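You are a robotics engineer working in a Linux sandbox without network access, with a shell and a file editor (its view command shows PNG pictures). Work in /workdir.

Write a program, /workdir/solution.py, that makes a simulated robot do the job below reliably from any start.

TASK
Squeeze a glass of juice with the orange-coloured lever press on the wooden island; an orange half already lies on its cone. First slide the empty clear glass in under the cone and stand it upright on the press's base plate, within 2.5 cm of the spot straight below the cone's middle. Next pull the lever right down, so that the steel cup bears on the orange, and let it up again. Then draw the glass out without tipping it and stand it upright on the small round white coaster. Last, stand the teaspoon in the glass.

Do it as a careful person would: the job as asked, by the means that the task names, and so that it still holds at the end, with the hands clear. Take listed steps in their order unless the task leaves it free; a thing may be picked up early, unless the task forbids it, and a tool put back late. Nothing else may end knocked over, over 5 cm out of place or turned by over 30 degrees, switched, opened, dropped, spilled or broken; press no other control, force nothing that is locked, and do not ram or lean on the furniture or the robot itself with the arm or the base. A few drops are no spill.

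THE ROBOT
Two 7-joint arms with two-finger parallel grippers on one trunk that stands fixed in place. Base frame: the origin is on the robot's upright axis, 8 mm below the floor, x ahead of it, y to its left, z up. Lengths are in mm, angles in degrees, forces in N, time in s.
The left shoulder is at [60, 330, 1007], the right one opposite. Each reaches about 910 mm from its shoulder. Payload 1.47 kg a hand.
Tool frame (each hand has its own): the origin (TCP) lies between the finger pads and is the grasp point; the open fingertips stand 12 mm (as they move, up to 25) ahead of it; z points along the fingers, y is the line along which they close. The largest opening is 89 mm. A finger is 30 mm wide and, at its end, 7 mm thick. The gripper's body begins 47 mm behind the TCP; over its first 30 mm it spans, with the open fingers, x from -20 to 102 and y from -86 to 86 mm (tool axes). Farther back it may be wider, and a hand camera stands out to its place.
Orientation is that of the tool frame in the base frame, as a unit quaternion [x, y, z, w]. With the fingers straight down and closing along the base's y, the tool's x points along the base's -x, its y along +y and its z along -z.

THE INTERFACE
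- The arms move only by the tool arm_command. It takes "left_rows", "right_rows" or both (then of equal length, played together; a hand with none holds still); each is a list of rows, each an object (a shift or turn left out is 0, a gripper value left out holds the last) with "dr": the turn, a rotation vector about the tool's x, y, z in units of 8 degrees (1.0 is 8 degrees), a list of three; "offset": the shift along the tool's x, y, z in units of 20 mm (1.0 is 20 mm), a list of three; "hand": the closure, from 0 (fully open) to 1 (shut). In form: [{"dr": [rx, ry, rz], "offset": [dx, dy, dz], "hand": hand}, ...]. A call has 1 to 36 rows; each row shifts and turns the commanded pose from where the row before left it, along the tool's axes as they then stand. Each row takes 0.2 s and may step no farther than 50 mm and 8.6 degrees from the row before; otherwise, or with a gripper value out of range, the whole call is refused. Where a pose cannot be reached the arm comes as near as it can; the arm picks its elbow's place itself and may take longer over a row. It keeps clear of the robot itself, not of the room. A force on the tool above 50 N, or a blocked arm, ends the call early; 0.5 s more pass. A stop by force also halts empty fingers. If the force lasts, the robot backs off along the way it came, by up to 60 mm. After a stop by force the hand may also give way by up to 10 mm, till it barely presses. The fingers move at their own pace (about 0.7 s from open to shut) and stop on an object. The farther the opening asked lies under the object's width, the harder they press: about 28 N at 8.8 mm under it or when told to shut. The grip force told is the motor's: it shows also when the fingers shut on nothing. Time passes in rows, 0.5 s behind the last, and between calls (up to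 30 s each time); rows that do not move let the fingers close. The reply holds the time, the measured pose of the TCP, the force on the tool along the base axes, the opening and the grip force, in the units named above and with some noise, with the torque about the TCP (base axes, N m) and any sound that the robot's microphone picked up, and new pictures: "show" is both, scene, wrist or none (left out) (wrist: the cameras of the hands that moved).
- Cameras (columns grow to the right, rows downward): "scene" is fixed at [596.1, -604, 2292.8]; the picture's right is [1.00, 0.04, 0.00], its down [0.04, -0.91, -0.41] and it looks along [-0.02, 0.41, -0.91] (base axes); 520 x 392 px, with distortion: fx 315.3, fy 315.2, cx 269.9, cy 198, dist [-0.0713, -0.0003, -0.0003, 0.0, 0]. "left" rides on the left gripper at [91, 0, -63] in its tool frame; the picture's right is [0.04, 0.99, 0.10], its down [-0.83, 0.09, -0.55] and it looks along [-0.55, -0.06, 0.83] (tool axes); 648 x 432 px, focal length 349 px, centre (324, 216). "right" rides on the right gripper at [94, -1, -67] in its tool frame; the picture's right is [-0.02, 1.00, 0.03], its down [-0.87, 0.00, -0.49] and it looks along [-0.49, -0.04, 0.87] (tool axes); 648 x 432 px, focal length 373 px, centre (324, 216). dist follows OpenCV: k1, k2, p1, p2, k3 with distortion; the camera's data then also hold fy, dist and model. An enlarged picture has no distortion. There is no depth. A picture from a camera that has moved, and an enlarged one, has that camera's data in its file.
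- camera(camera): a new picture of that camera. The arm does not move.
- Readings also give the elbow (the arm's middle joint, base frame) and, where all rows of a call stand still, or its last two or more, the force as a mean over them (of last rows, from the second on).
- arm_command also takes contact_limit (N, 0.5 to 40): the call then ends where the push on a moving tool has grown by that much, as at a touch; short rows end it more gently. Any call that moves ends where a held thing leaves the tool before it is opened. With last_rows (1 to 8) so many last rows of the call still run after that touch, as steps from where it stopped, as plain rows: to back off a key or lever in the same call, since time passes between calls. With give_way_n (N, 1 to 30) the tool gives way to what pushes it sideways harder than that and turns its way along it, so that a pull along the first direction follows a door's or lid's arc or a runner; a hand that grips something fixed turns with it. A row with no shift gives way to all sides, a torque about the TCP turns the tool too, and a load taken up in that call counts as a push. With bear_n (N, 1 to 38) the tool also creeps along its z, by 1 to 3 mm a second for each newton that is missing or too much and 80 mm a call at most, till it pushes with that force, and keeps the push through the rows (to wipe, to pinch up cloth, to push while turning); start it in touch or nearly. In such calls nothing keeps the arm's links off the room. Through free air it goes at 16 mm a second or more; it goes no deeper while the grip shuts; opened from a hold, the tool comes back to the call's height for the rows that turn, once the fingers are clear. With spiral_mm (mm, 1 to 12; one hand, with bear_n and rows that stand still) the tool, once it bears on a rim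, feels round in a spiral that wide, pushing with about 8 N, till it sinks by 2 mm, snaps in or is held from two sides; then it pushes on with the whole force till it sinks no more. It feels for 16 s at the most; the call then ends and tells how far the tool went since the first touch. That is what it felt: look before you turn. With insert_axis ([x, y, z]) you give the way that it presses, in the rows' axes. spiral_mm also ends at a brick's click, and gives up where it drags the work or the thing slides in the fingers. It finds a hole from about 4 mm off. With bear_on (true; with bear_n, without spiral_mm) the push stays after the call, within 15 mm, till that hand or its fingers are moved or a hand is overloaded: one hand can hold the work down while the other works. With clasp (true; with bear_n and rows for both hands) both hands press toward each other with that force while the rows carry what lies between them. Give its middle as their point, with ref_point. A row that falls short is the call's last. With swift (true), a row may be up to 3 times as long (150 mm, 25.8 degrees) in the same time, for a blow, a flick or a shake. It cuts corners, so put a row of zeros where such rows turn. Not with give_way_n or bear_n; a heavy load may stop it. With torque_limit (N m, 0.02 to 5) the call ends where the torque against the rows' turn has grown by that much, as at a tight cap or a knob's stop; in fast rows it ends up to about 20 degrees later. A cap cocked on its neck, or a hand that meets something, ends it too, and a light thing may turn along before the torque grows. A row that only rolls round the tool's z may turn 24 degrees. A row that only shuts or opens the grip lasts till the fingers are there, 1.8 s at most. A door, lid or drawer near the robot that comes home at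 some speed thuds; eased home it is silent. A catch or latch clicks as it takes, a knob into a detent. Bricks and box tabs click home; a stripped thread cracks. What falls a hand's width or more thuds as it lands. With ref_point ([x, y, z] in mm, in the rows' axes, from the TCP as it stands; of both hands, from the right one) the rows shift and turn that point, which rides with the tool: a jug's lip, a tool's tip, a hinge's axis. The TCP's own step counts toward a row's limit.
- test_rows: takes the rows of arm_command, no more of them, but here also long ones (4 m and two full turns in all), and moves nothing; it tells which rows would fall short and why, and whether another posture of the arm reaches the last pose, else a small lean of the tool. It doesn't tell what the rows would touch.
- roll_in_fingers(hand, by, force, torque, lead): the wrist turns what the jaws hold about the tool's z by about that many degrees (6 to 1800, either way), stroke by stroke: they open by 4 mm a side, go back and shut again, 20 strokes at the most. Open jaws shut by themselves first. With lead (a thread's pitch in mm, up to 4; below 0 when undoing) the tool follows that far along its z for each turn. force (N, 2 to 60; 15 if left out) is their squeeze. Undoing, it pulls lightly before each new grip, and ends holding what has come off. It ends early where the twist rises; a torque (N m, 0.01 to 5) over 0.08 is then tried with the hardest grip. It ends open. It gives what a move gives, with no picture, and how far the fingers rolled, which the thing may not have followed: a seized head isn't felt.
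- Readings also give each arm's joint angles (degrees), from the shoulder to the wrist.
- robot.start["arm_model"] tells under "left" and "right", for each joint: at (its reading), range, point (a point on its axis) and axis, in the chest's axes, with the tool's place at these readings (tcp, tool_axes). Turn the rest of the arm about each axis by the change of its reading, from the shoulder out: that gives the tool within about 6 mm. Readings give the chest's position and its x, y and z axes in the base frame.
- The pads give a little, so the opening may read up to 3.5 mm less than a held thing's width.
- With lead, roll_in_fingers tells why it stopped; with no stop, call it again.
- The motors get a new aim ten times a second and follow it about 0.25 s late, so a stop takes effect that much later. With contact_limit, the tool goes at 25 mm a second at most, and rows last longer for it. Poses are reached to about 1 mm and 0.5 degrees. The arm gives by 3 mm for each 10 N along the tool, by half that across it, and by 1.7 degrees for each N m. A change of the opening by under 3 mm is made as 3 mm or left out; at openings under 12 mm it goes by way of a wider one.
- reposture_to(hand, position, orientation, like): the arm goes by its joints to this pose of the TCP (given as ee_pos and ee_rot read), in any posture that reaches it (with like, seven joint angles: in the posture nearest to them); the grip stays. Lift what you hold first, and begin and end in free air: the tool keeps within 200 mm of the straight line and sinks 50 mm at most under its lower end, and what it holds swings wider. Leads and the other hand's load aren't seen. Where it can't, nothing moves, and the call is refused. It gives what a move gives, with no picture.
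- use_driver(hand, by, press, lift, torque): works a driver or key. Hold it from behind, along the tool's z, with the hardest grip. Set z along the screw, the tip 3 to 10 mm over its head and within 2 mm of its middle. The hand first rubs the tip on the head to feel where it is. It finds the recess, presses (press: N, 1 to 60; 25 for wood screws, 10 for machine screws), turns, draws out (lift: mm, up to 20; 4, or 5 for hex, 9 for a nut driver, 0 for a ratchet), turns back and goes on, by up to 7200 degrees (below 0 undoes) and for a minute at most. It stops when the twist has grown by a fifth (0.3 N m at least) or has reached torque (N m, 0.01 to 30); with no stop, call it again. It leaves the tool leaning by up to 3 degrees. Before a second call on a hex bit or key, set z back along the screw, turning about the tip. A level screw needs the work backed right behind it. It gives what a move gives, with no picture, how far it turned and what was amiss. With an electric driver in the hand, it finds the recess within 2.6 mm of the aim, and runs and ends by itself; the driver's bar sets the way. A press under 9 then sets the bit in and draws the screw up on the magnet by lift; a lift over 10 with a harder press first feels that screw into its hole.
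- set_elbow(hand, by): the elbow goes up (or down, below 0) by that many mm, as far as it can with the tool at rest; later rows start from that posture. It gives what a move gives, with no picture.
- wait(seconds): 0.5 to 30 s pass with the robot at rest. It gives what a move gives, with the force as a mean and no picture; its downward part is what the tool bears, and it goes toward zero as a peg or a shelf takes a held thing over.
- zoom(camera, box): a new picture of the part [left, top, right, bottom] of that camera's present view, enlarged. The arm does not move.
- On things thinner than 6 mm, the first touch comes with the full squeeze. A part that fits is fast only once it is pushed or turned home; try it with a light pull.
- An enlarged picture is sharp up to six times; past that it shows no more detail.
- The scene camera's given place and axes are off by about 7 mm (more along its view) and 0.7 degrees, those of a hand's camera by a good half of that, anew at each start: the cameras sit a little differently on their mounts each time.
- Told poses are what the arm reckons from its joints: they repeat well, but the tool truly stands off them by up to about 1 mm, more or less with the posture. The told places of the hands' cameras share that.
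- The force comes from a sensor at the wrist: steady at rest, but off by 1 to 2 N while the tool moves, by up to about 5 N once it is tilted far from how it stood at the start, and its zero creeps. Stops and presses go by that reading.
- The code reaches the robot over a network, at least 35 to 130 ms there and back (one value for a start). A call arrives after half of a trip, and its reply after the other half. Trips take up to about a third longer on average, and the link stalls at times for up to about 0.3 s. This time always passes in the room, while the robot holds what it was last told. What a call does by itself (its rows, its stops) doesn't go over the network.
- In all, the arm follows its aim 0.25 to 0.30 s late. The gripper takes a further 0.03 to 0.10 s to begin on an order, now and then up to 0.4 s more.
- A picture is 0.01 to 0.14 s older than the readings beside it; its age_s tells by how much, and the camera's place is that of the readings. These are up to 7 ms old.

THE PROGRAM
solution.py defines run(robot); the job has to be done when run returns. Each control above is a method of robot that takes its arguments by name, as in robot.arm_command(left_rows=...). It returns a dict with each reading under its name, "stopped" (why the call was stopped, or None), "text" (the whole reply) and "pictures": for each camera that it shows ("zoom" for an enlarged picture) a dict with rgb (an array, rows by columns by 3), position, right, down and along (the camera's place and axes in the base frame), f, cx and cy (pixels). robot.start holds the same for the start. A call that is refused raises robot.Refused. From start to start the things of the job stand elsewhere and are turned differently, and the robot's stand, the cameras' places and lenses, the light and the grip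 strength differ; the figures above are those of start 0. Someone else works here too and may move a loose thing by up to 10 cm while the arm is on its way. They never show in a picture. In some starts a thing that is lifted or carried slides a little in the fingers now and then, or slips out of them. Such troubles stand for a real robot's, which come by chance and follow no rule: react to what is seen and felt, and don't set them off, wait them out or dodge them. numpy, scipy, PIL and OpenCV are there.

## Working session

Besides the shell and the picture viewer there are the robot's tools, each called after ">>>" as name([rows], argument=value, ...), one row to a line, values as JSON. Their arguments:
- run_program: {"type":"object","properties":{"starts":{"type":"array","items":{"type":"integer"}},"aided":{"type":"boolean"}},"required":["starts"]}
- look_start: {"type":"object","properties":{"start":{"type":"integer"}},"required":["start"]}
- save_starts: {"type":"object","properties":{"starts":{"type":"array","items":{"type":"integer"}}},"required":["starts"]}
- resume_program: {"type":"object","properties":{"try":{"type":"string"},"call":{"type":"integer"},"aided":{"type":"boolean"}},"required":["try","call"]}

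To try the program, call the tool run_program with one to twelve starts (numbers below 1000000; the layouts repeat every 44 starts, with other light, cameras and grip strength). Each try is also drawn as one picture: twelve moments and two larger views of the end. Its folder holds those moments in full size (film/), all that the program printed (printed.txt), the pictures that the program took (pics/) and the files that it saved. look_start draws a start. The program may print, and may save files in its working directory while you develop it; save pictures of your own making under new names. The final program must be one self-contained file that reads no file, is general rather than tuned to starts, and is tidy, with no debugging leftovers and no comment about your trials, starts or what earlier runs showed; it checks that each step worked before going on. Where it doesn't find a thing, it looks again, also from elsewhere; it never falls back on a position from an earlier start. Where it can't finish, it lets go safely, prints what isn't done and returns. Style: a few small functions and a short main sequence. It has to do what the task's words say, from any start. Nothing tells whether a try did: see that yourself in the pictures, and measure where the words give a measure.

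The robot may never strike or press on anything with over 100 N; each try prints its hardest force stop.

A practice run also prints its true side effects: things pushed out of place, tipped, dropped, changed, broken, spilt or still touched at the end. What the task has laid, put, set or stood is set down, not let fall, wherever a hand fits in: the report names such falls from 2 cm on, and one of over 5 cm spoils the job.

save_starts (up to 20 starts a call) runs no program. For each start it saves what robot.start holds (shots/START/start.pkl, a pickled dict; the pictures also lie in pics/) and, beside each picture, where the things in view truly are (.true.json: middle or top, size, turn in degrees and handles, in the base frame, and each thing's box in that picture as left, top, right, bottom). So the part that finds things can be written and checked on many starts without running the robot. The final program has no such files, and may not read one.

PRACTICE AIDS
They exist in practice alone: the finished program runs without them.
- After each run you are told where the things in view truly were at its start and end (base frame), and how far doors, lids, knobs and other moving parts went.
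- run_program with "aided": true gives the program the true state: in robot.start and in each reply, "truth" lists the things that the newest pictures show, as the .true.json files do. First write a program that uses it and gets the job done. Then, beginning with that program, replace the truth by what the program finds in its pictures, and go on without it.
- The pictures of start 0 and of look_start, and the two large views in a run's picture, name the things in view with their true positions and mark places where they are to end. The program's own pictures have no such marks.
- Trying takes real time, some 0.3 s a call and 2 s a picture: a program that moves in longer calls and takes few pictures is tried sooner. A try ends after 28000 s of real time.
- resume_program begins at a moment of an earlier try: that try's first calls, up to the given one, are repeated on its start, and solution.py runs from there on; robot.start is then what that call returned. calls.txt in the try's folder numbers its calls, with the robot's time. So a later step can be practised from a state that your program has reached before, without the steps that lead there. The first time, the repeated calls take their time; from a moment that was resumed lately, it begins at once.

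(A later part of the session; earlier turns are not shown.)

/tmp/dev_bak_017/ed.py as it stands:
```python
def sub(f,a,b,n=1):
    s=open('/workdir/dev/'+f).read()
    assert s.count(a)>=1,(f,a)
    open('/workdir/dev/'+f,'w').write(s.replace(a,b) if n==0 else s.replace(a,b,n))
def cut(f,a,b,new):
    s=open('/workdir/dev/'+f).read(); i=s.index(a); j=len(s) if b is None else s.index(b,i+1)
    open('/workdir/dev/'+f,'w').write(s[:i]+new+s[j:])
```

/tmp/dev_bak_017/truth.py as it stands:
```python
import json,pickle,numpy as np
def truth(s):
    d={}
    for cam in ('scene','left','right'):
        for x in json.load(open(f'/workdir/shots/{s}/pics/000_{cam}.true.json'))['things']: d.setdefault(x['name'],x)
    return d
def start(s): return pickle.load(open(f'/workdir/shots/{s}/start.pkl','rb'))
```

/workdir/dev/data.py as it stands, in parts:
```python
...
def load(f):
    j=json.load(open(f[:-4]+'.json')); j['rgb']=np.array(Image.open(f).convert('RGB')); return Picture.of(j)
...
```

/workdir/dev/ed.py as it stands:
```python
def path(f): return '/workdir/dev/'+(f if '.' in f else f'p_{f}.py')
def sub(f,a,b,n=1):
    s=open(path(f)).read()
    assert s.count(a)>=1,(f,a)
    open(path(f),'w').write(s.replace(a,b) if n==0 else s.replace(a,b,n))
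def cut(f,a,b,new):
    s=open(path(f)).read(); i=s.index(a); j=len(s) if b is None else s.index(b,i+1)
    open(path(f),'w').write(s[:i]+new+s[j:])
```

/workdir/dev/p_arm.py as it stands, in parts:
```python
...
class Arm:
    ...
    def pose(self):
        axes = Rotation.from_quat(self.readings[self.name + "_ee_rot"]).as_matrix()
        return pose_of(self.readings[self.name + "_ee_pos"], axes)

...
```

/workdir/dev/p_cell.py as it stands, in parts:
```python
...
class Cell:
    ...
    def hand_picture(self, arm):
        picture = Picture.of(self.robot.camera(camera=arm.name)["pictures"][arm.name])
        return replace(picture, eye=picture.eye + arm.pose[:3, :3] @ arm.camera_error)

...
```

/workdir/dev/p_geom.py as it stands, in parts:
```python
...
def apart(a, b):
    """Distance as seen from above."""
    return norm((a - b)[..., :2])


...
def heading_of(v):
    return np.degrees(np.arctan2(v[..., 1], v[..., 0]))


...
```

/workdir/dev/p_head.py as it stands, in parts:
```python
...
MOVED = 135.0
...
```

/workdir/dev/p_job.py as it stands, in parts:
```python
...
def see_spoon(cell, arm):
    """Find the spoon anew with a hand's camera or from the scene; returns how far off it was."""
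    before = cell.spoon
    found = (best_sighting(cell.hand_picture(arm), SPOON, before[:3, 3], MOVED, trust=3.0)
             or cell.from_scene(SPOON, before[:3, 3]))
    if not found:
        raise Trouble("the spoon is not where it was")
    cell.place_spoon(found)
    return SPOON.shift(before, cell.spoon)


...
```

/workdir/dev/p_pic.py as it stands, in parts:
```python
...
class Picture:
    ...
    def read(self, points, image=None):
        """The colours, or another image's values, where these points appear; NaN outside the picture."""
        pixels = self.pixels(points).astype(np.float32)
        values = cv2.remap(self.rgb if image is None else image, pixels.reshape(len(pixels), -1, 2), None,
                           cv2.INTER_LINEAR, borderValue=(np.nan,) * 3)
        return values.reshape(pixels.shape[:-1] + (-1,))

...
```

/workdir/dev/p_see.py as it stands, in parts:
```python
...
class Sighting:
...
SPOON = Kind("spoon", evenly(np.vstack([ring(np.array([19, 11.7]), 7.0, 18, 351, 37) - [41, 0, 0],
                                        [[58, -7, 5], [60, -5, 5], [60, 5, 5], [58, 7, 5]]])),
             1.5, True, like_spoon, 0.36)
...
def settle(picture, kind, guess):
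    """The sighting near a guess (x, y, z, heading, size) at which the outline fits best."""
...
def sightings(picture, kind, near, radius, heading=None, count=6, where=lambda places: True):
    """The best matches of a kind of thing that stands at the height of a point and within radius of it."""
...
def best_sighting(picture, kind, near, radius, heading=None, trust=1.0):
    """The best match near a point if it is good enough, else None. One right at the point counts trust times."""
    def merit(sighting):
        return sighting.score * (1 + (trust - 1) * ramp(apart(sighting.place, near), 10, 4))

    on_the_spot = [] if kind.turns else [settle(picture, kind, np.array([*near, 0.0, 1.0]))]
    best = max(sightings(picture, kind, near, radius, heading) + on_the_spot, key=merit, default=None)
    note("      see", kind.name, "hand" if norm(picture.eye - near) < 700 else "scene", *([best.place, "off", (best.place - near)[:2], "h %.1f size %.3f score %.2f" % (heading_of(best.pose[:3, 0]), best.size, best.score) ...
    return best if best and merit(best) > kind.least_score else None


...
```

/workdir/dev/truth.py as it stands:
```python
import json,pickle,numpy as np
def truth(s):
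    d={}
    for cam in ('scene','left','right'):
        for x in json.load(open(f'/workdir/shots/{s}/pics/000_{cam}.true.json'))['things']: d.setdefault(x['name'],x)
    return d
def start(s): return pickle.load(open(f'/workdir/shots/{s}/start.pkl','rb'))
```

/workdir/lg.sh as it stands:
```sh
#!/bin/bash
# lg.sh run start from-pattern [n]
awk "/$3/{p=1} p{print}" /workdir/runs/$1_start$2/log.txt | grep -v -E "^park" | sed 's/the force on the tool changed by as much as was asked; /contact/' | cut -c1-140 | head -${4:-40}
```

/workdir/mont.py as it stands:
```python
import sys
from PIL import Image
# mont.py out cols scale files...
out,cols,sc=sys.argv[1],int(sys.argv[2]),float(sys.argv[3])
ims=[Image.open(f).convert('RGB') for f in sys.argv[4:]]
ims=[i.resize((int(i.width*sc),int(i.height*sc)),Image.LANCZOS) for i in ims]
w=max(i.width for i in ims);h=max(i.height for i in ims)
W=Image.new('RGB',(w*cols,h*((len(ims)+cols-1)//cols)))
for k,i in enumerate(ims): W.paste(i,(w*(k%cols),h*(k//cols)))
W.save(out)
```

>>> run_program(starts=[15,24,25,26,28,30,31,0,1,2,3,4])

```text
start 15: the program ran to its end; ended at 308 s after 208 calls; force stops 0; side effects: none; picture: runs/019_start15/film.png
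truly, at the start (base frame, mm): juice glass middle [499.0, -665.0, 949.0], turned 47.0 degrees; citrus press cup stand top [652.0, -535.0, 923.0], turned 112.0 degrees; citrus press lever middle [745.0, -532.0, 1418.0], turned to -0.0 degrees (shut 0.0, open 85.0); coaster middle [220.0, -826.0, 907.0], turned 166.0 degrees; teaspoon middle [94.0, -900.0, 908.0], turned 144.0 degrees; juice glass top [499.0, -665.0, 913.0], turned 47.0 degrees; citrus press cup middle [658.0, -533.0, 1197.0], slid to 0.0 (shut 0.0, open 78.0); orange half middle [652.0, -535.0, 1095.0], turned 42.0 degrees
truly, at the end (base frame, mm): juice glass middle [217.0, -826.0, 955.0], turned 9.0 degrees; citrus press cup stand top [652.0, -535.0, 923.0], turned 112.0 degrees; citrus press lever middle [745.0, -532.0, 1418.0], turned to -0.0 degrees (shut 0.0, open 85.0); coaster middle [220.0, -826.0, 907.0], turned 166.0 degrees; teaspoon middle [218.0, -824.0, 981.0], turned -146.0 degrees; juice glass top [217.0, -826.0, 919.0], turned 9.0 degrees
truly, parts that move: citrus press lever turns from 0 (shut) to 85 (open) degrees: -0 at the start, -0 to 85 on the way, -0 at the end; citrus press cup slides from 0 (shut) to 78 (open) mm: 0 at the start, 0 to 77 on the way, 0 at the end; spice drawer slides from 0 (shut) to 360 (open) mm: 0 at the start, 0 to 0 on the way, 0 at the end; baking drawer slides from 0 (shut) to 360 (open) mm: 71.4 at the start, 71.4 to 71.4 on the way, 71.4 at the end; kitchen scale tare button slides from 0 (shut) to 2 (open) mm: -0 at the start, -0 to -0 on the way, -0 at the end; utensil drawer slides from 0 (shut) to 360 (open) mm: 0 at the start, 0 to 0 on the way, 0 at the end; cutlery drawer slides from 0 (shut) to 360 (open) mm: 0 at the start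, 0 to 0 on the way, 0 at the end; wrap drawer slides from 0 (shut) to 360 (open) mm: 0 at the start, 0 to 0 on the way, 0 at the end
The job is done.

start 24: the program ran to its end; ended at 368 s after 237 calls; force stops 0; side effects: none; picture: runs/019_start24/film.png
truly, at the start (base frame, mm): juice glass middle [343.0, -162.0, 948.0], turned 87.0 degrees; citrus press cup stand top [515.0, 74.0, 923.0], turned 148.0 degrees; citrus press lever middle [588.0, 131.0, 1419.0], turned to -0.0 degrees (shut 0.0, open 85.0); coaster middle [540.0, -210.0, 908.0], turned -53.0 degrees; teaspoon middle [524.0, -423.0, 908.0], turned 7.0 degrees; juice glass top [343.0, -162.0, 914.0], turned 87.0 degrees; citrus press cup middle [518.0, 80.0, 1198.0], slid to 0.0 (shut 0.0, open 78.0); orange half middle [515.0, 74.0, 1095.0], turned 78.0 degrees; citrus press middle [526.0, 91.0, 1093.0], turned -32.0 degrees; rice beaker middle [644.0, -262.0, 955.0], turned 80.0 degrees
truly, at the end (base frame, mm): juice glass middle [540.0, -209.0, 954.0], turned 50.0 degrees; citrus press cup stand top [515.0, 74.0, 923.0], turned 148.0 degrees; citrus press lever middle [588.0, 131.0, 1419.0], turned to -0.0 degrees (shut 0.0, open 85.0); coaster middle [540.0, -210.0, 908.0], turned -53.0 degrees; teaspoon middle [546.0, -198.0, 972.0], turned -117.0 degrees; juice glass top [540.0, -209.0, 920.0], turned 50.0 degrees
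truly, parts that move: citrus press lever turns from 0 (shut) to 85 (open) degrees: -0 at the start, -0 to 85 on the way, -0 at the end; citrus press cup slides from 0 (shut) to 78 (open) mm: 0 at the start, 0 to 77 on the way, 0 at the end; spice drawer slides from 0 (shut) to 360 (open) mm: 0 at the start, 0 to 0 on the way, 0 at the end; kitchen scale tare button slides from 0 (shut) to 2 (open) mm: -0 at the start, -0 to -0 on the way, -0 at the end; baking drawer slides from 0 (shut) to 360 (open) mm: 0 at the start, 0 to 0 on the way, 0 at the end; cutlery drawer slides from 0 (shut) to 360 (open) mm: 0 at the start, 0 to 0 on the way, 0 at the end
Trouble: the right arm stopped: stopped in row 8 (right hand): the held thing left the tool; the commanded pose is now the measured one
The job is done.

start 25: the program ran to its end; ended at 346 s after 213 calls; force stops 0; side effects: none; picture: runs/019_start25/film.png
truly, at the start (base frame, mm): juice glass middle [415.0, 68.0, 936.0], turned -17.0 degrees; citrus press cup stand top [586.0, 274.0, 911.0], turned 175.0 degrees; citrus press lever middle [626.0, 358.0, 1407.0], turned to -0.0 degrees (shut 0.0, open 85.0); coaster middle [607.0, -15.0, 896.0], turned -170.0 degrees; teaspoon middle [397.0, -178.0, 896.0], turned -86.0 degrees; juice glass top [415.0, 68.0, 902.0], turned -17.0 degrees; citrus press cup middle [587.0, 280.0, 1186.0], slid to 0.0 (shut 0.0, open 78.0); orange half middle [586.0, 274.0, 1083.0], turned 105.0 degrees; citrus press middle [588.0, 294.0, 1081.0], turned -5.0 degrees
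truly, at the end (base frame, mm): juice glass middle [605.0, -19.0, 942.0], turned -99.0 degrees; citrus press lever middle [626.0, 358.0, 1407.0], turned to -0.0 degrees (shut 0.0, open 85.0); coaster middle [607.0, -15.0, 896.0], turned -170.0 degrees; teaspoon middle [609.0, -8.0, 961.0], turned -112.0 degrees; juice glass top [605.0, -19.0, 908.0], turned -99.0 degrees
truly, parts that move: citrus press lever turns from 0 (shut) to 85 (open) degrees: -0 at the start, -0 to 85 on the way, -0 at the end; citrus press cup slides from 0 (shut) to 78 (open) mm: 0 at the start, 0 to 77 on the way, 0 at the end; kitchen scale tare button slides from 0 (shut) to 2 (open) mm: -0 at the start, -0 to -0 on the way, -0 at the end; utensil drawer slides from 0 (shut) to 360 (open) mm: 0 at the start, 0 to 0 on the way, 0 at the end; spice drawer slides from 0 (shut) to 360 (open) mm: 41.7 at the start, 41.7 to 41.7 on the way, 41.7 at the end
The job is done.

start 26: the program ran to its end; ended at 452 s after 277 calls; force stops 0; side effects: none; picture: runs/019_start26/film.png
truly, at the start (base frame, mm): juice glass middle [607.0, -247.0, 951.0], turned -71.0 degrees; citrus press cup stand top [743.0, 229.0, 926.0], turned 167.0 degrees; citrus press lever middle [794.0, 306.0, 1421.0], turned to -0.0 degrees (shut 0.0, open 85.0); coaster middle [813.0, -95.0, 911.0], turned 167.0 degrees; teaspoon middle [706.0, -346.0, 911.0], turned -54.0 degrees; juice glass top [607.0, -247.0, 916.0], turned -71.0 degrees; citrus press cup middle [744.0, 235.0, 1201.0], slid to 0.0 (shut 0.0, open 78.0); orange half middle [743.0, 229.0, 1098.0], turned 97.0 degrees
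truly, at the end (base frame, mm): juice glass middle [816.0, -94.0, 957.0], turned -23.0 degrees; citrus press cup stand top [742.0, 229.0, 926.0], turned 167.0 degrees; citrus press lever middle [794.0, 306.0, 1421.0], turned to -0.0 degrees (shut 0.0, open 85.0); coaster middle [813.0, -95.0, 911.0], turned 167.0 degrees; teaspoon middle [809.0, -111.0, 980.0], turned 68.0 degrees; juice glass top [816.0, -94.0, 922.0], turned -23.0 degrees
truly, parts that move: citrus press lever turns from 0 (shut) to 85 (open) degrees: -0 at the start, -0 to 85 on the way, -0 at the end; citrus press cup slides from 0 (shut) to 78 (open) mm: 0 at the start, 0 to 77 on the way, 0 at the end; utensil drawer slides from 0 (shut) to 360 (open) mm: 65.9 at the start, 65.9 to 65.9 on the way, 65.9 at the end; kitchen scale tare button slides from 0 (shut) to 2 (open) mm: -0 at the start, -0 to -0 on the way, -0 at the end; spice drawer slides from 0 (shut) to 360 (open) mm: 0 at the start, 0 to 0 on the way, 0 at the end; cutlery drawer slides from 0 (shut) to 360 (open) mm: 55.5 at the start, 55.5 to 55.5 on the way, 55.5 at the end
Trouble: the spoon is not where it was
Trouble: the right arm stopped: stopped in row 3 (right hand): the held thing left the tool; the commanded pose is now the measured one
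Trouble: the right arm stopped: stopped in row 4 (right hand): the held thing left the tool; the commanded pose is now the measured one
The job is done.

start 28: the program ran to its end; ended at 355 s after 212 calls; force stops 0; side effects: none; picture: runs/019_start28/film.png
truly, at the start (base frame, mm): juice glass middle [602.0, 48.0, 936.0], turned -93.0 degrees; citrus press cup stand top [649.0, 398.0, 910.0], turned 178.0 degrees; citrus press lever middle [683.0, 484.0, 1406.0], turned to -0.0 degrees (shut 0.0, open 85.0); coaster middle [732.0, -41.0, 895.0], turned -130.0 degrees; teaspoon middle [450.0, -122.0, 895.0], turned 145.0 degrees; juice glass top [602.0, 48.0, 901.0], turned -93.0 degrees; citrus press cup middle [649.0, 404.0, 1185.0], slid to 0.0 (shut 0.0, open 78.0); orange half middle [649.0, 398.0, 1082.0], turned 108.0 degrees; citrus press middle [649.0, 418.0, 1079.0], turned -2.0 degrees
truly, at the end (base frame, mm): juice glass middle [730.0, -39.0, 942.0], turned -94.0 degrees; citrus press lever middle [683.0, 484.0, 1406.0], turned to -0.0 degrees (shut 0.0, open 85.0); coaster middle [732.0, -41.0, 895.0], turned -130.0 degrees; teaspoon middle [727.0, -39.0, 968.0], turned -3.0 degrees; juice glass top [730.0, -39.0, 906.0], turned -94.0 degrees
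truly, parts that move: citrus press lever turns from 0 (shut) to 85 (open) degrees: -0 at the start, -0 to 85 on the way, -0 at the end; citrus press cup slides from 0 (shut) to 78 (open) mm: 0 at the start, 0 to 77 on the way, 0 at the end; utensil drawer slides from 0 (shut) to 360 (open) mm: 0 at the start, 0 to 0 on the way, 0 at the end; wrap drawer slides from 0 (shut) to 360 (open) mm: 0 at the start, 0 to 0 on the way, 0 at the end; spice drawer slides from 0 (shut) to 360 (open) mm: 0 at the start, 0 to 0 on the way, 0 at the end; kitchen scale tare button slides from 0 (shut) to 2 (open) mm: -0 at the start, -0 to -0 on the way, -0 at the end
The job is done.

start 30: the program ran to its end; ended at 382 s after 232 calls; force stops 0; side effects: none; picture: runs/019_start30/film.png
truly, at the start (base frame, mm): juice glass middle [562.0, -163.0, 952.0], turned 110.0 degrees; citrus press cup stand top [720.0, 173.0, 927.0], turned 174.0 degrees; citrus press lever middle [761.0, 256.0, 1423.0], turned to -0.0 degrees (shut 0.0, open 85.0); coaster middle [668.0, -370.0, 912.0], turned -5.0 degrees; teaspoon middle [661.0, -193.0, 912.0], turned -105.0 degrees; juice glass top [562.0, -163.0, 918.0], turned 110.0 degrees; citrus press cup middle [721.0, 179.0, 1202.0], slid to 0.0 (shut 0.0, open 78.0); orange half middle [720.0, 173.0, 1099.0], turned 104.0 degrees
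truly, at the end (base frame, mm): juice glass middle [672.0, -365.0, 958.0], turned 50.0 degrees; citrus press cup stand top [720.0, 173.0, 927.0], turned 174.0 degrees; citrus press lever middle [761.0, 256.0, 1423.0], turned to -0.0 degrees (shut 0.0, open 85.0); coaster middle [668.0, -370.0, 912.0], turned -5.0 degrees; teaspoon middle [667.0, -375.0, 976.0], turned 62.0 degrees; juice glass top [672.0, -365.0, 924.0], turned 50.0 degrees
truly, parts that move: citrus press lever turns from 0 (shut) to 85 (open) degrees: -0 at the start, -0 to 85 on the way, -0 at the end; citrus press cup slides from 0 (shut) to 78 (open) mm: 0 at the start, 0 to 77 on the way, 0 at the end; utensil drawer slides from 0 (shut) to 360 (open) mm: 0 at the start, 0 to 0 on the way, 0 at the end; wrap drawer slides from 0 (shut) to 360 (open) mm: 0 at the start, 0 to 0 on the way, 0 at the end; spice drawer slides from 0 (shut) to 360 (open) mm: 29 at the start, 29 to 29 on the way, 29 at the end; kitchen scale tare button slides from 0 (shut) to 2 (open) mm: -0 at the start, -0 to -0 on the way, -0 at the end; cutlery drawer slides from 0 (shut) to 360 (open) mm: 59 at the start, 59 to 59 on the way, 59 at the end; baking drawer slides from 0 (shut) to 360 (open) mm: 71.7 at the start, 71.7 to 71.7 on the way, 71.7 at the end
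Trouble: the right arm stopped: stopped in row 7 (right hand): the held thing left the tool; the commanded pose is now the measured one
The job is done.

start 31: the program ran to its end; ended at 347 s after 207 calls; force stops 0; side effects: none; picture: runs/019_start31/film.png
truly, at the start (base frame, mm): juice glass middle [402.0, -75.0, 936.0], turned -157.0 degrees; citrus press cup stand top [459.0, 416.0, 909.0], turned 148.0 degrees; citrus press lever middle [533.0, 473.0, 1405.0], turned to -0.0 degrees (shut 0.0, open 85.0); coaster middle [662.0, -100.0, 894.0], turned 121.0 degrees; teaspoon middle [462.0, -218.0, 895.0], turned -140.0 degrees; juice glass top [402.0, -75.0, 900.0], turned -157.0 degrees; citrus press cup middle [463.0, 421.0, 1184.0], slid to 0.0 (shut 0.0, open 78.0); orange half middle [459.0, 416.0, 1081.0], turned 78.0 degrees; citrus press middle [470.0, 433.0, 1079.0], turned -32.0 degrees
truly, at the end (base frame, mm): juice glass middle [661.0, -98.0, 942.0], turned 150.0 degrees; citrus press cup stand top [459.0, 416.0, 909.0], turned 148.0 degrees; citrus press lever middle [533.0, 473.0, 1405.0], turned to -0.0 degrees (shut 0.0, open 85.0); coaster middle [662.0, -100.0, 894.0], turned 121.0 degrees; teaspoon middle [667.0, -87.0, 961.0], turned -120.0 degrees; juice glass top [661.0, -98.0, 906.0], turned 150.0 degrees
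truly, parts that move: citrus press lever turns from 0 (shut) to 85 (open) degrees: -0 at the start, -0 to 85 on the way, -0 at the end; citrus press cup slides from 0 (shut) to 78 (open) mm: 0 at the start, 0 to 77 on the way, 0 at the end; utensil drawer slides from 0 (shut) to 360 (open) mm: 0 at the start, 0 to 0 on the way, 0 at the end; wrap drawer slides from 0 (shut) to 360 (open) mm: 0 at the start, 0 to 0 on the way, 0 at the end; cutlery drawer slides from 0 (shut) to 360 (open) mm: 0 at the start, 0 to 0 on the way, 0 at the end; spice drawer slides from 0 (shut) to 360 (open) mm: 0 at the start, 0 to 0 on the way, 0 at the end; kitchen scale tare button slides from 0 (shut) to 2 (open) mm: -0 at the start, -0 to -0 on the way, -0 at the end
The job is done.

start 0: the program ran to its end; ended at 366 s after 226 calls; force stops 0; side effects: none; picture: runs/019_start0/film.png
truly, at the start (base frame, mm): juice glass middle [665.0, -199.0, 950.0], turned 23.0 degrees; citrus press cup stand top [618.0, 92.0, 926.0], turned 143.0 degrees; citrus press lever middle [696.0, 143.0, 1421.0], turned to -0.0 degrees (shut 0.0, open 85.0); coaster middle [728.0, -521.0, 910.0], turned -15.0 degrees; teaspoon middle [597.0, -607.0, 911.0], turned -90.0 degrees; juice glass top [665.0, -199.0, 916.0], turned 23.0 degrees; citrus press cup middle [622.0, 97.0, 1200.0], slid to 0.0 (shut 0.0, open 78.0); orange half middle [618.0, 92.0, 1098.0], turned 73.0 degrees; citrus press middle [630.0, 109.0, 1095.0], turned -37.0 degrees
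truly, at the end (base frame, mm): juice glass middle [728.0, -523.0, 956.0], turned -42.0 degrees; citrus press cup stand top [618.0, 92.0, 926.0], turned 143.0 degrees; citrus press lever middle [696.0, 143.0, 1421.0], turned to -0.0 degrees (shut 0.0, open 85.0); coaster middle [728.0, -521.0, 910.0], turned -15.0 degrees; teaspoon middle [714.0, -536.0, 979.0], turned 42.0 degrees; juice glass top [728.0, -523.0, 922.0], turned -42.0 degrees
truly, parts that move: citrus press lever turns from 0 (shut) to 85 (open) degrees: -0 at the start, -0 to 85 on the way, -0 at the end; citrus press cup slides from 0 (shut) to 78 (open) mm: 0 at the start, 0 to 77 on the way, 0 at the end; spice drawer slides from 0 (shut) to 360 (open) mm: 26.7 at the start, 26.7 to 26.7 on the way, 26.7 at the end; kitchen scale tare button slides from 0 (shut) to 2 (open) mm: -0 at the start, -0 to -0 on the way, -0 at the end; utensil drawer slides from 0 (shut) to 360 (open) mm: 64.9 at the start, 64.9 to 64.9 on the way, 64.9 at the end
Trouble: the spoon is not where it was
The job is done.

start 1: the program ran to its end; ended at 342 s after 216 calls; force stops 0; side effects: none; picture: runs/019_start1/film.png
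truly, at the start (base frame, mm): juice glass middle [532.0, 142.0, 953.0], turned -122.0 degrees; citrus press cup stand top [587.0, 404.0, 928.0], turned 155.0 degrees; citrus press lever middle [653.0, 470.0, 1423.0], turned to -0.0 degrees (shut 0.0, open 85.0); coaster middle [622.0, -105.0, 913.0], turned -95.0 degrees; teaspoon middle [466.0, -200.0, 913.0], turned -87.0 degrees; juice glass top [532.0, 142.0, 918.0], turned -122.0 degrees; citrus press cup middle [590.0, 410.0, 1203.0], slid to 0.0 (shut 0.0, open 78.0); orange half middle [587.0, 404.0, 1100.0], turned 85.0 degrees; citrus press middle [595.0, 422.0, 1097.0], turned -25.0 degrees
truly, at the end (base frame, mm): juice glass middle [619.0, -105.0, 959.0], turned 175.0 degrees; citrus press cup stand top [587.0, 404.0, 928.0], turned 155.0 degrees; citrus press lever middle [653.0, 470.0, 1423.0], turned to -0.0 degrees (shut 0.0, open 85.0); coaster middle [622.0, -105.0, 913.0], turned -95.0 degrees; teaspoon middle [619.0, -92.0, 978.0], turned -101.0 degrees; juice glass top [619.0, -105.0, 924.0], turned 175.0 degrees
truly, parts that move: citrus press lever turns from 0 (shut) to 85 (open) degrees: -0 at the start, -0 to 85 on the way, -0 at the end; citrus press cup slides from 0 (shut) to 78 (open) mm: 0 at the start, 0 to 77 on the way, 0 at the end; utensil drawer slides from 0 (shut) to 360 (open) mm: 55.4 at the start, 55.4 to 55.4 on the way, 55.4 at the end; wrap drawer slides from 0 (shut) to 360 (open) mm: 48 at the start, 48 to 48 on the way, 48 at the end; spice drawer slides from 0 (shut) to 360 (open) mm: 38.7 at the start, 38.7 to 38.7 on the way, 38.7 at the end; kitchen scale tare button slides from 0 (shut) to 2 (open) mm: -0 at the start, -0 to -0 on the way, -0 at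 the end
The job is done.

start 2: the program ran to its end; ended at 342 s after 208 calls; force stops 0; side effects: none; picture: runs/019_start2/film.png
truly, at the start (base frame, mm): juice glass middle [468.0, 127.0, 938.0], turned 125.0 degrees; citrus press cup stand top [675.0, 293.0, 912.0], turned 151.0 degrees; citrus press lever middle [745.0, 354.0, 1407.0], turned to -0.0 degrees (shut 0.0, open 85.0); coaster middle [778.0, -167.0, 896.0], turned 84.0 degrees; teaspoon middle [670.0, -58.0, 897.0], turned -61.0 degrees; juice glass top [468.0, 127.0, 903.0], turned 125.0 degrees; citrus press cup middle [678.0, 299.0, 1186.0], slid to 0.0 (shut 0.0, open 78.0); orange half middle [675.0, 293.0, 1084.0], turned 81.0 degrees; citrus press middle [685.0, 311.0, 1081.0], turned -29.0 degrees
truly, at the end (base frame, mm): juice glass middle [777.0, -166.0, 944.0], turned 31.0 degrees; citrus press lever middle [745.0, 354.0, 1407.0], turned to -0.0 degrees (shut 0.0, open 85.0); coaster middle [778.0, -167.0, 896.0], turned 84.0 degrees; teaspoon middle [780.0, -165.0, 970.0], turned -107.0 degrees; juice glass top [777.0, -166.0, 908.0], turned 31.0 degrees
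truly, parts that move: citrus press lever turns from 0 (shut) to 85 (open) degrees: -0 at the start, -0 to 85 on the way, -0 at the end; citrus press cup slides from 0 (shut) to 78 (open) mm: 0 at the start, 0 to 77 on the way, 0 at the end; utensil drawer slides from 0 (shut) to 360 (open) mm: 0 at the start, 0 to 0 on the way, 0 at the end; spice drawer slides from 0 (shut) to 360 (open) mm: 0 at the start, 0 to 0 on the way, 0 at the end; cutlery drawer slides from 0 (shut) to 360 (open) mm: 64.6 at the start, 64.6 to 64.6 on the way, 64.6 at the end; kitchen scale tare button slides from 0 (shut) to 2 (open) mm: -0 at the start, -0 to -0 on the way, -0 at the end; baking drawer slides from 0 (shut) to 360 (open) mm: 57.9 at the start, 57.9 to 57.9 on the way, 57.9 at the end
The job is done.

start 3: the program ran to its end; ended at 376 s after 255 calls; force stops 0; side effects: none; picture: runs/019_start3/film.png
truly, at the start (base frame, mm): juice glass middle [572.0, -77.0, 944.0], turned 67.0 degrees; citrus press cup stand top [608.0, 94.0, 917.0], turned 146.0 degrees; citrus press lever middle [683.0, 148.0, 1413.0], turned to -0.0 degrees (shut 0.0, open 85.0); coaster middle [506.0, -314.0, 902.0], turned -109.0 degrees; teaspoon middle [716.0, -413.0, 902.0], turned -160.0 degrees; juice glass top [572.0, -77.0, 908.0], turned 67.0 degrees; citrus press cup middle [612.0, 99.0, 1192.0], slid to 0.0 (shut 0.0, open 78.0); orange half middle [608.0, 94.0, 1089.0], turned 76.0 degrees; citrus press middle [619.0, 110.0, 1087.0], turned -34.0 degrees
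truly, at the end (base frame, mm): juice glass middle [505.0, -311.0, 950.0], turned 64.0 degrees; citrus press lever middle [683.0, 148.0, 1413.0], turned to -0.0 degrees (shut 0.0, open 85.0); coaster middle [506.0, -314.0, 902.0], turned -109.0 degrees; teaspoon middle [508.0, -322.0, 970.0], turned 102.0 degrees; juice glass top [505.0, -311.0, 914.0], turned 64.0 degrees
truly, parts that move: citrus press lever turns from 0 (shut) to 85 (open) degrees: -0 at the start, -0 to 85 on the way, -0 at the end; citrus press cup slides from 0 (shut) to 78 (open) mm: 0 at the start, 0 to 77 on the way, 0 at the end; utensil drawer slides from 0 (shut) to 360 (open) mm: 0 at the start, 0 to 0 on the way, 0 at the end; spice drawer slides from 0 (shut) to 360 (open) mm: 0 at the start, 0 to 0 on the way, 0 at the end; cutlery drawer slides from 0 (shut) to 360 (open) mm: 0 at the start, 0 to 0 on the way, 0 at the end; kitchen scale tare button slides from 0 (shut) to 2 (open) mm: -0 at the start, -0 to -0 on the way, -0 at the end
The job is done.

start 4: the program ran to its end; ended at 338 s after 212 calls; force stops 0; side effects: none; picture: runs/019_start4/film.png
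truly, at the start (base frame, mm): juice glass middle [351.0, 118.0, 932.0], turned 92.0 degrees; citrus press cup stand top [488.0, 343.0, 908.0], turned 156.0 degrees; citrus press lever middle [552.0, 409.0, 1404.0], turned to -0.0 degrees (shut 0.0, open 85.0); coaster middle [544.0, -225.0, 893.0], turned 30.0 degrees; teaspoon middle [540.0, 2.0, 893.0], turned 159.0 degrees; juice glass top [351.0, 118.0, 899.0], turned 92.0 degrees; citrus press cup middle [490.0, 349.0, 1183.0], slid to 0.0 (shut 0.0, open 78.0); orange half middle [488.0, 343.0, 1080.0], turned 86.0 degrees; citrus press middle [496.0, 361.0, 1078.0], turned -24.0 degrees
truly, at the end (base frame, mm): juice glass middle [544.0, -224.0, 938.0], turned 45.0 degrees; citrus press cup stand top [488.0, 343.0, 908.0], turned 156.0 degrees; citrus press lever middle [552.0, 409.0, 1404.0], turned to -0.0 degrees (shut 0.0, open 85.0); coaster middle [544.0, -225.0, 893.0], turned 30.0 degrees; teaspoon middle [544.0, -235.0, 956.0], turned 92.0 degrees; juice glass top [544.0, -224.0, 905.0], turned 45.0 degrees
truly, parts that move: citrus press lever turns from 0 (shut) to 85 (open) degrees: -0 at the start, -0 to 85 on the way, -0 at the end; citrus press cup slides from 0 (shut) to 78 (open) mm: 0 at the start, 0 to 77 on the way, 0 at the end; utensil drawer slides from 0 (shut) to 360 (open) mm: 52.2 at the start, 52.2 to 52.2 on the way, 52.2 at the end; spice drawer slides from 0 (shut) to 360 (open) mm: 0 at the start, 0 to 0 on the way, 0 at the end; cutlery drawer slides from 0 (shut) to 360 (open) mm: 0 at the start, 0 to 0 on the way, 0 at the end; kitchen scale tare button slides from 0 (shut) to 2 (open) mm: -0 at the start, -0 to -0 on the way, -0 at the end; baking drawer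 slides from 0 (shut) to 360 (open) mm: 0 at the start, 0 to 0 on the way, 0 at the end
The job is done.
```

```bash
cd /workdir; python3 summ.py 019; cat > /tmp/t.py <<'E'
import re,glob
for d in sorted(glob.glob('/workdir/runs/01[4-9]_*')):
    L=open(d+'/log.txt').read()
    for s in re.split(r'^STEP ',L,flags=re.M):
        if s.startswith('put_spoon'):
            p=re.findall(r'^plan (spoon|fetch)_motion (\w)\w+ \S+ \S+ \[(\S+), (\S+),',s,flags=re.M); t=re.findall(r'touch (\S+)',s); g=re.findall(r'grip (\S+) (\S+)',s); w=re.findall(r'(?:raised|via|over) \[[^\]]*\] w (\S+)',s)
            sl=re.findall(r'> \S+ .*row (\d+).*held thing',s)
            if p and g: print(d[-11:].replace('start',''),p[0][0],'tilt %.0f'%(12*float(p[0][2])**3 if p[0][0]=='spoon' else 58*float(p[0][2])),'flip',int(float(p[0][3])>0),'t',*t,'g',*g[0],'w',*w,'SLIP '+sl[0] if sl else '')
E
python3 /tmp/t.py
```

```text
0 cone:r2.6 err11 off6/0/1/3 sc0.48 dw0.0 dn0.8 | lev:l2.6 85.1@38.2 | ster:r2.4 off0/3/1/2 sc0.45 dw0.0 dn0.2 | sp:r1.8 in[] sc0.31 | sp:r3.9 in[-3.2] sc0.56 [('spoon', 60)]  T
1 cone:l3.4 err2 off10/2/0/4 sc0.40 dw0.0 dn-0.3 | lev:l2.7 84.9@34.8 | ster:l3.2 off2/1/0/2 sc0.37 dw0.0 dn-0.2 | sp:r2.1 in[1.3] sc0.70   
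2 cone:r3.0 err7 off2/1/0/1 sc0.47 dw0.0 dn0.7 | lev:l2.5 85.2@38.4 | ster:r2.9 off1/2/0/2 sc0.48 dw0.0 dn0.1 | sp:l5.6 in[0.2] sc0.43   
3 cone:r2.9 err7 off1/1/1/2 sc0.52 dw0.0 dn0.2 | lev:l3.4 85.4@38.4 | ster:r2.2 off1/0/0/5 sc0.61 dw0.0 dn-0.1 | sp:r1.5N in[] sc0.40 | sp:r2.1 in[2.2] sc0.98   
4 cone:r2.7 err4 off3/0/1/2 sc0.47 dw0.0 dn0.0 | lev:l2.0 84.8@38.6 | ster:r2.5 off2/0/2/4 sc0.59 dw0.0 dn-0.1 | sp:r2.1 in[0.5] sc0.34   
15 cone:r2.8 err10 off5/3/3/2 sc0.45 dw0.4 dn-0.6 | lev:r5.1 85.2@39.7 | ster:r2.5 off1/1/2/1 sc0.32 dw0.0 dn2.2 | sp:r2.1 in[-2.0] sc0.85   
24 cone:r2.8 err7 off2/0/3/2 sc0.27 dw0.5 dn-0.2 | lev:l2.8 84.8@39.0 | ster:r3.7 off1/0/1/2 sc0.51 dw0.0 dn1.3 | sp:r2.5 in[] sc0.27 | sp:r2.1 in[-0.4] sc0.58 [('spoon', 43)]  T
25 cone:r3.0 err13 off1/1/1/2 sc0.41 dw0.0 dn0.8 | lev:l2.9 85.2@39.2 | ster:r3.7 off4/1/2/1 sc0.40 dw0.0 dn-1.7 | sp:r2.1 in[-3.1] sc0.38   
26 cone:l3.5 err6 off7/2/1/2 sc0.55 dw0.0 dn-0.3 | lev:l3.3 85.2@39.0 | ster:r2.9 off0/1/1/1 sc0.51 dw1.3 dn5.2 | sp:r2.2 in[] sc0.30 | sp:r2.1 in[] sc0.45 | sp:r2.2 in[] sc0.47 | sp:r2.0 in[-0.0] sc0.42   TTT
28 cone:l3.3 err9 off3/1/1/2 sc0.48 dw0.0 dn-2.2 | lev:l3.5 85.0@40.0 | ster:l3.3 off1/1/1/1 sc0.47 dw0.0 dn-0.8 | sp:r2.2 in[3.9] sc0.41   
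30 cone:r3.1 err7 off4/1/1/3 sc0.52 dw0.0 dn0.7 | lev:l2.7 85.3@37.6 | ster:r2.4 off1/1/1/5 sc0.56 dw0.5 dn-1.1 | sp:r3.1 in[] sc0.47 | sp:r2.2 in[4.9] sc0.44   T
31 cone:r3.1 err3 off5/1/1/2 sc0.46 dw0.3 dn-0.4 | lev:l2.0 85.1@40.7 | ster:r3.1 off0/0/1/2 sc0.45 dw0.8 dn1.5 | sp:r2.5 in[-3.9] sc0.99   
/014_6 spoon tilt 9 flip 0 t 0.2 g 13.2 28.0 w 13.2 13.2 13.2 
/014_7 spoon tilt -3 flip 1 t 0.2 g 14.0 24.3 w SLIP 4
/014_7 spoon tilt -4 flip 1 t 0.2 g 14.0 23.3 w 14.0 14.0 14.0 
015_10 spoon tilt 1 flip 0 t -0.2 g 13.6 28.1 w 13.6 13.6 13.6 
015_11 spoon tilt 0 flip 1 t 0.4 g 13.1 26.8 w SLIP 8
015_11 spoon tilt 0 flip 1 t 0.0 g 13.1 27.0 w 13.1 13.1 13.1 
015_13 spoon tilt 1 flip 0 t 0.5 g 13.2 27.7 w 13.2 13.2 13.2 
/015_8 spoon tilt 4 flip 1 t -0.2 g 13.2 25.4 w 13.2 13.2 13.2 
/015_9 spoon tilt -0 flip 1 t 0.2 g 13.9 28.2 w 13.9 13.9 13.9 
/015_9 spoon tilt 2 flip 1 t 0.0 g 13.9 27.6 w 13.9 13.9 13.9 Traceback (most recent call last):
  File "/tmp/t.py", line 3, in <module>
    L=open(d+'/log.txt').read()
      ~~~~^^^^^^^^^^^^^^
FileNotFoundError: [Errno 2] No such file or directory: '/workdir/runs/016_start11/log.txt'
```

```bash
cd /workdir && sed -i 's/01\[4-9\]/01[7-9]/' /tmp/t.py && cp /tmp/t.py slips.py && python3 slips.py | sed 's/spoon //'; for s in 0 26; do ./lg.sh 019 $s "STEP put_spoon" 9; done
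```

```text
017_12 tilt -0 flip 0 t -0.0 g 13.3 26.8 w 13.3 13.3 13.3 
017_14 tilt -0 flip 0 t -0.0 g 14.1 23.7 w 14.1 14.1 14.1 
017_15 tilt -2 flip 1 t 0.7 g 14.0 27.8 w 13.6 13.6 13.6 
017_16 tilt -7 flip 1 t 0.1 g 13.3 27.9 w 13.3 13.3 13.3 
017_17 tilt -4 flip 0 t 0.3 g 13.7 26.0 w 13.7 13.7 13.7 
017_18 fetch tilt 28 flip 1 t -0.4 g 13.2 28.1 w 13.2 13.2 
017_18 tilt -3 flip 1 t -1.1 g 13.2 28.2 w 13.2 13.2 13.2 
017_19 fetch tilt -58 flip 1 t 0.7 g 13.3 27.9 w 13.3 13.3 
017_19 tilt -0 flip 0 t 0.1 g 13.3 27.7 w 13.3 13.3 12.9 
017_20 tilt -11 flip 1 t 0.6 g 13.6 27.9 w 13.6 13.6 13.6 
018_15 tilt -0 flip 1 t 0.3 g 13.6 27.5 w SLIP 9
018_15 fetch tilt -3 flip 0 t 1.0 g 13.6 27.9 w 13.6 SLIP 6
018_15 tilt -3 flip 1 t 17.8 g 0.0 22.0 w 
018_15 tilt -1 flip 1 t 18.6 g 0.0 22.2 w 
018_21 tilt -2 flip 1 t 0.4 g 12.9 27.6 w 12.9 12.9 12.9 
018_22 tilt -0 flip 0 t -1.3 g 14.0 27.5 w 14.0 14.0 14.0 
018_23 tilt -3 flip 1 t 0.2 g 13.3 21.0 w 13.3 SLIP 7
018_23 tilt 0 flip 0 t -0.2 g 13.3 21.0 w 13.3 13.3 13.3 
018_27 fetch tilt -55 flip 1 t 1.7 g 12.8 28.0 w 12.8 12.8 
018_27 tilt -3 flip 0 t 0.1 g 13.2 28.2 w 13.2 13.2 13.2 
018_29 fetch tilt -51 flip 1 t 1.4 g 13.2 26.9 w 13.2 13.2 
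018_29 tilt -0 flip 0 t 0.0 g 13.2 27.0 w 13.2 13.2 13.2 
/019_0 tilt -2 flip 1 t 0.3 g 13.2 27.8 w 13.2 13.2 13.2 
/019_1 tilt 0 flip 1 t 0.4 g 13.6 27.9 w 13.6 13.6 13.6 
019_15 tilt 1 flip 1 t -0.2 g 14.0 27.9 w 13.6 13.6 13.6 
/019_2 tilt 11 flip 0 t -0.4 g 14.1 27.6 w 14.1 14.1 14.1 
019_24 tilt 0 flip 0 t 0.4 g 13.2 28.0 w 13.2 SLIP 8
019_24 tilt 2 flip 1 t 0.1 g 13.2 28.0 w 13.2 13.2 13.2 
019_25 tilt 2 flip 1 t 0.2 g 13.6 27.7 w 13.6 13.6 13.6 
019_26 tilt 0 flip 1 t 0.0 g 13.5 26.9 w 13.5 SLIP 3
019_26 tilt 0 flip 1 t 0.1 g 13.5 27.0 w SLIP 4
019_26 tilt 2 flip 0 t -0.0 g 13.5 26.9 w 13.5 13.5 13.5 
019_28 tilt 0 flip 0 t -0.0 g 14.1 27.7 w 14.1 13.7 13.7 
/019_3 fetch tilt -13 flip 1 t 1.0 g 14.1 24.6 w 14.1 14.1 14.1 
/019_3 tilt 2 flip 1 t 0.1 g 14.1 23.7 w 14.1 14.1 14.1 
019_30 tilt -1 flip 1 t -0.1 g 13.2 28.1 w SLIP 7
019_30 tilt -1 flip 1 t -0.3 g 13.2 28.4 w 13.2 13.2 13.2 
019_31 tilt -0 flip 1 t 0.4 g 14.1 27.8 w 14.1 14.1 14.1 
/019_4 tilt -1 flip 0 t -0.1 g 13.3 26.6 w 13.3 13.3 13.3 
STEP put_spoon_in_glass 291.9
plan spoon_motion right 1.8 400 [-0.08, 0.39, 0.66, 0.19, 0.31, -0.04]
      see spoon hand [ 597.  -608.9  907.9] off [2.7 1.2] h 90.4 size 1.005 score 0.84
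   near [ 597.  -560.8  967.4] w 35.6 F [-0.1 -0.3  0. ]
      see spoon hand [ 615.  -581.8  907.9] off [18.  27.1] h 93.2 size 0.984 score 0.65
   near [ 612.6 -535.3  967.6] w 35.6 F [ 0.  -0.6  0.1]
      see spoon hand [ 649.4 -530.1  907.9] off [34.4 51.7] h 101.6 size 1.015 score 0.31
      see spoon scene [ 628.  -461.3  907.9] off [ 13.  120.5] h -56.6 size 1.025 score 0.15
TROUBLE the spoon is not where it was
STEP put_spoon_in_glass 310.6
plan spoon_motion right 2.2 400 [0.72, 0.3, -0.02, 0.28, -0.94, 0.56]
      see spoon hand [ 706.3 -347.2  907.9] off [ 3.6 -0.9] h 126.1 size 1.029 score 0.58
   near [ 678.5 -310.1  967.7] w 35.9 F [0.  0.  0.3]
      see spoon hand [ 700.8 -337.3  907.9] off [-5.5 10. ] h -50.1 size 0.938 score 0.30
      see spoon scene [ 684.2 -273.7  907.9] off [-22.1  73.6] h -49.0 size 1.050 score 0.20
TROUBLE the spoon is not where it was
      see press scene [746.9 246.3 907.9] off [-0.4 -0. ] h -13.9 size 0.996 score 0.62
      see glass scene [817.4 -98.  913.4] off [ 0.1 -0.2] h 0.0 size 1.012 score 0.62
```

```bash
cd /workdir && python3 mont.py /tmp/a.png 3 0.7 $(ls runs/019_start0/pics/*right.png | tail -5 | head -3) $(ls runs/019_start26/pics/*right.png | tail -8 | head -2) $(ls runs/019_start24/pics/*right.png | tail -3 | head -1)
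```

```text
(no output)
```

View /tmp/a.png

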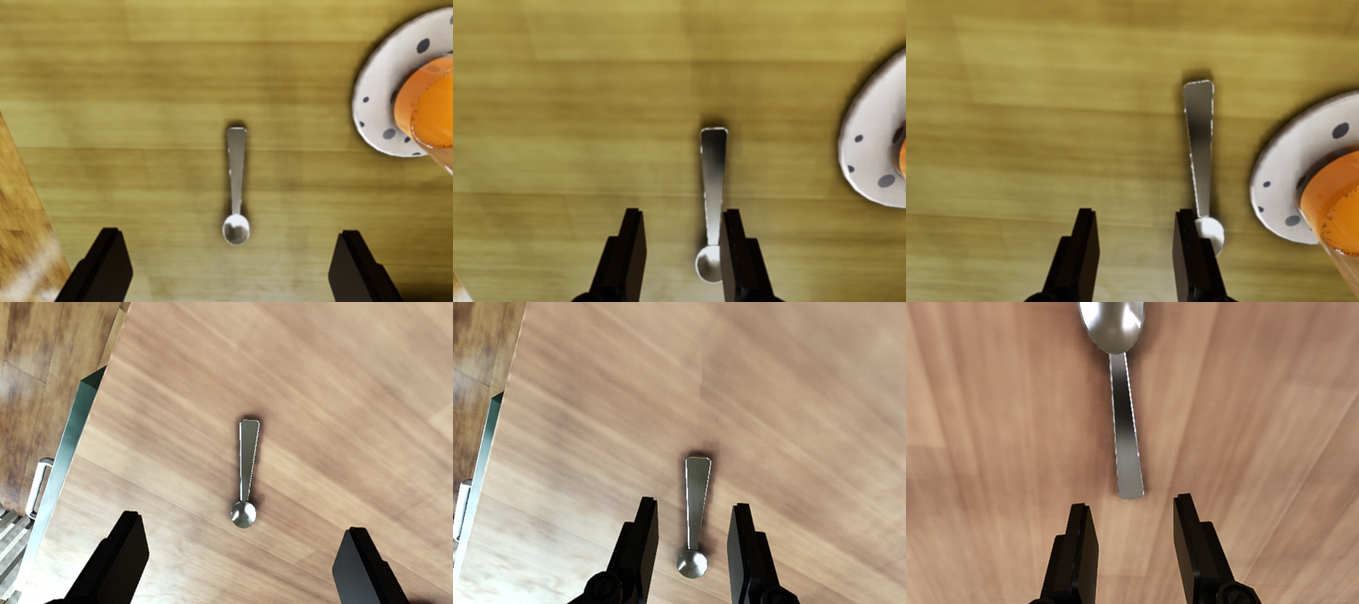

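```bash
cd /workdir && export OMP_NUM_THREADS=1 && cat > /tmp/e.py <<'E'
exec(open('dev/ed.py').read())
sub('see','''    on_the_spot = [] if kind.turns else [settle(picture, kind, np.array([*near, 0.0, 1.0]))]
    best = max(sightings(picture, kind, near, radius, heading) + on_the_spot, key=merit, default=None)
''','''    unmoved = settle(picture, kind, np.array([*near, heading or 0.0, 1.0]))
    best = max([unmoved] + sightings(picture, kind, near, radius, heading), key=merit)
''')
sub('see','return best if best and merit(best)','return best if merit(best)')
sub('job','''    before = cell.spoon
    found = (best_sighting(cell.hand_picture(arm), SPOON, before[:3, 3], MOVED, trust=3.0)
''','''    before, heading = cell.spoon, heading_of(cell.spoon[:3, 0])
    found = (best_sighting(cell.hand_picture(arm), SPOON, before[:3, 3], MOVED, heading, trust=3.0)
''')
E
python3 /tmp/e.py; cat > dev/t_spoonhand.py <<'E'
exec(open('/workdir/dev/data.py').read())
note=lambda *a:0
def vec(s): return np.array([float(x) for x in s.split()])
for d in sorted(glob.glob(f'/workdir/runs/{sys.argv[1]}_*')):
    L=open(d+'/log.txt').read(); seen=re.findall(r'see spoon hand \[([^\]]*)\] off \[([^\]]*)\] h (\S+) size \S+ score (\S+)',L)
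    fs=sorted(glob.glob(d+'/pics/*_left.png')+glob.glob(d+'/pics/*_right.png'))[-len(seen):]; o=[]
    hs=re.findall(r'see spoon (hand|scene) \[[^\]]*\] off \[[^\]]*\] h (\S+) size \S+ score (\S+)',L); prev=[]; h=0
    for k,hh,sc in hs:
        if k=='hand': prev.append(h)
        if float(sc)>0.36: h=float(hh)
    for f,(pl,off,_,sc),h in zip(fs,seen,prev):
        near=vec(pl)-np.r_[vec(off),0]; s=best_sighting(load(f),SPOON,near,MOVED,h,3.0)
        o.append(sc+'>'+('%.2f/%.0f/%.0f'%(s.score,apart(s.place,near),abs((heading_of(s.pose[:3,0])-h+180)%360-180)) if s else 'None'))
    print(d[-7:],*o)
E
python3 dev/t_spoonhand.py 019 & python3 dev/t_spoonhand.py 018; wait
```

```text
start15 0.83>0.83/5/0 0.87>0.87/5/0 0.56>0.58/3/0 0.37>0.38/4/0 0.82>0.83/5/0 0.88>0.87/5/0 0.79>0.75/5/0 0.82>0.83/4/1
start21 0.88>0.90/6/1 0.69>0.53/6/0
start22 0.40>0.41/6/0 0.40>0.40/5/0
start23 0.90>0.90/6/0 0.55>0.55/5/1 0.63>0.64/4/1 0.38>0.38/2/0
start27 0.65>0.65/3/1 0.13>0.13/4/1 0.27>0.25/4/0 0.30>0.30/3/0
start29 0.78>0.79/5/0 0.22>0.27/4/0 0.26>0.26/4/1 0.31>0.31/0/1
_start0 0.84>0.85/1/0 0.65>0.63/30/3 0.31>None 0.69>0.69/2/0 0.56>0.58/4/1
_start1 0.89>0.92/6/0 0.70>0.71/6/0
start15 0.85>0.85/4/0 0.90>0.90/5/0
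_start2 0.73>0.76/5/0 0.43>0.43/2/0
start24 0.27>0.27/2/1 0.27>0.28/1/1 0.58>0.62/2/1 0.70>0.58/2/0
start25 0.89>0.87/2/1 0.38>0.37/2/0
start26 0.58>0.55/5/0 0.30>0.43/8/1 0.57>0.57/5/0 0.45>0.46/4/1 0.53>0.55/5/0 0.47>0.50/5/0 0.55>0.51/4/0 0.42>0.40/8/0
start28 0.41>0.44/1/1 0.41>0.42/1/0
_start3 0.98>0.91/2/2 0.40>0.34/3/0 1.07>0.99/0/1 0.98>0.88/6/0
start30 0.81>0.81/2/1 0.47>0.48/1/0 0.75>0.76/2/1 0.44>0.46/0/0
start31 1.04>1.02/6/0 0.99>0.87/7/0
_start4 0.48>0.50/4/0 0.34>0.35/2/0
```

```bash
cd /workdir && python3 mont.py /tmp/a.png 3 0.7 $(ls runs/018_start27/pics/*left.png | tail -1) $(ls runs/018_start27/pics/*right.png | tail -2) $(ls runs/018_start29/pics/*right.png | tail -3|head -2) $(ls runs/019_start24/pics/*right.png | tail -4 | head -1)
```

```text
(no output)
```

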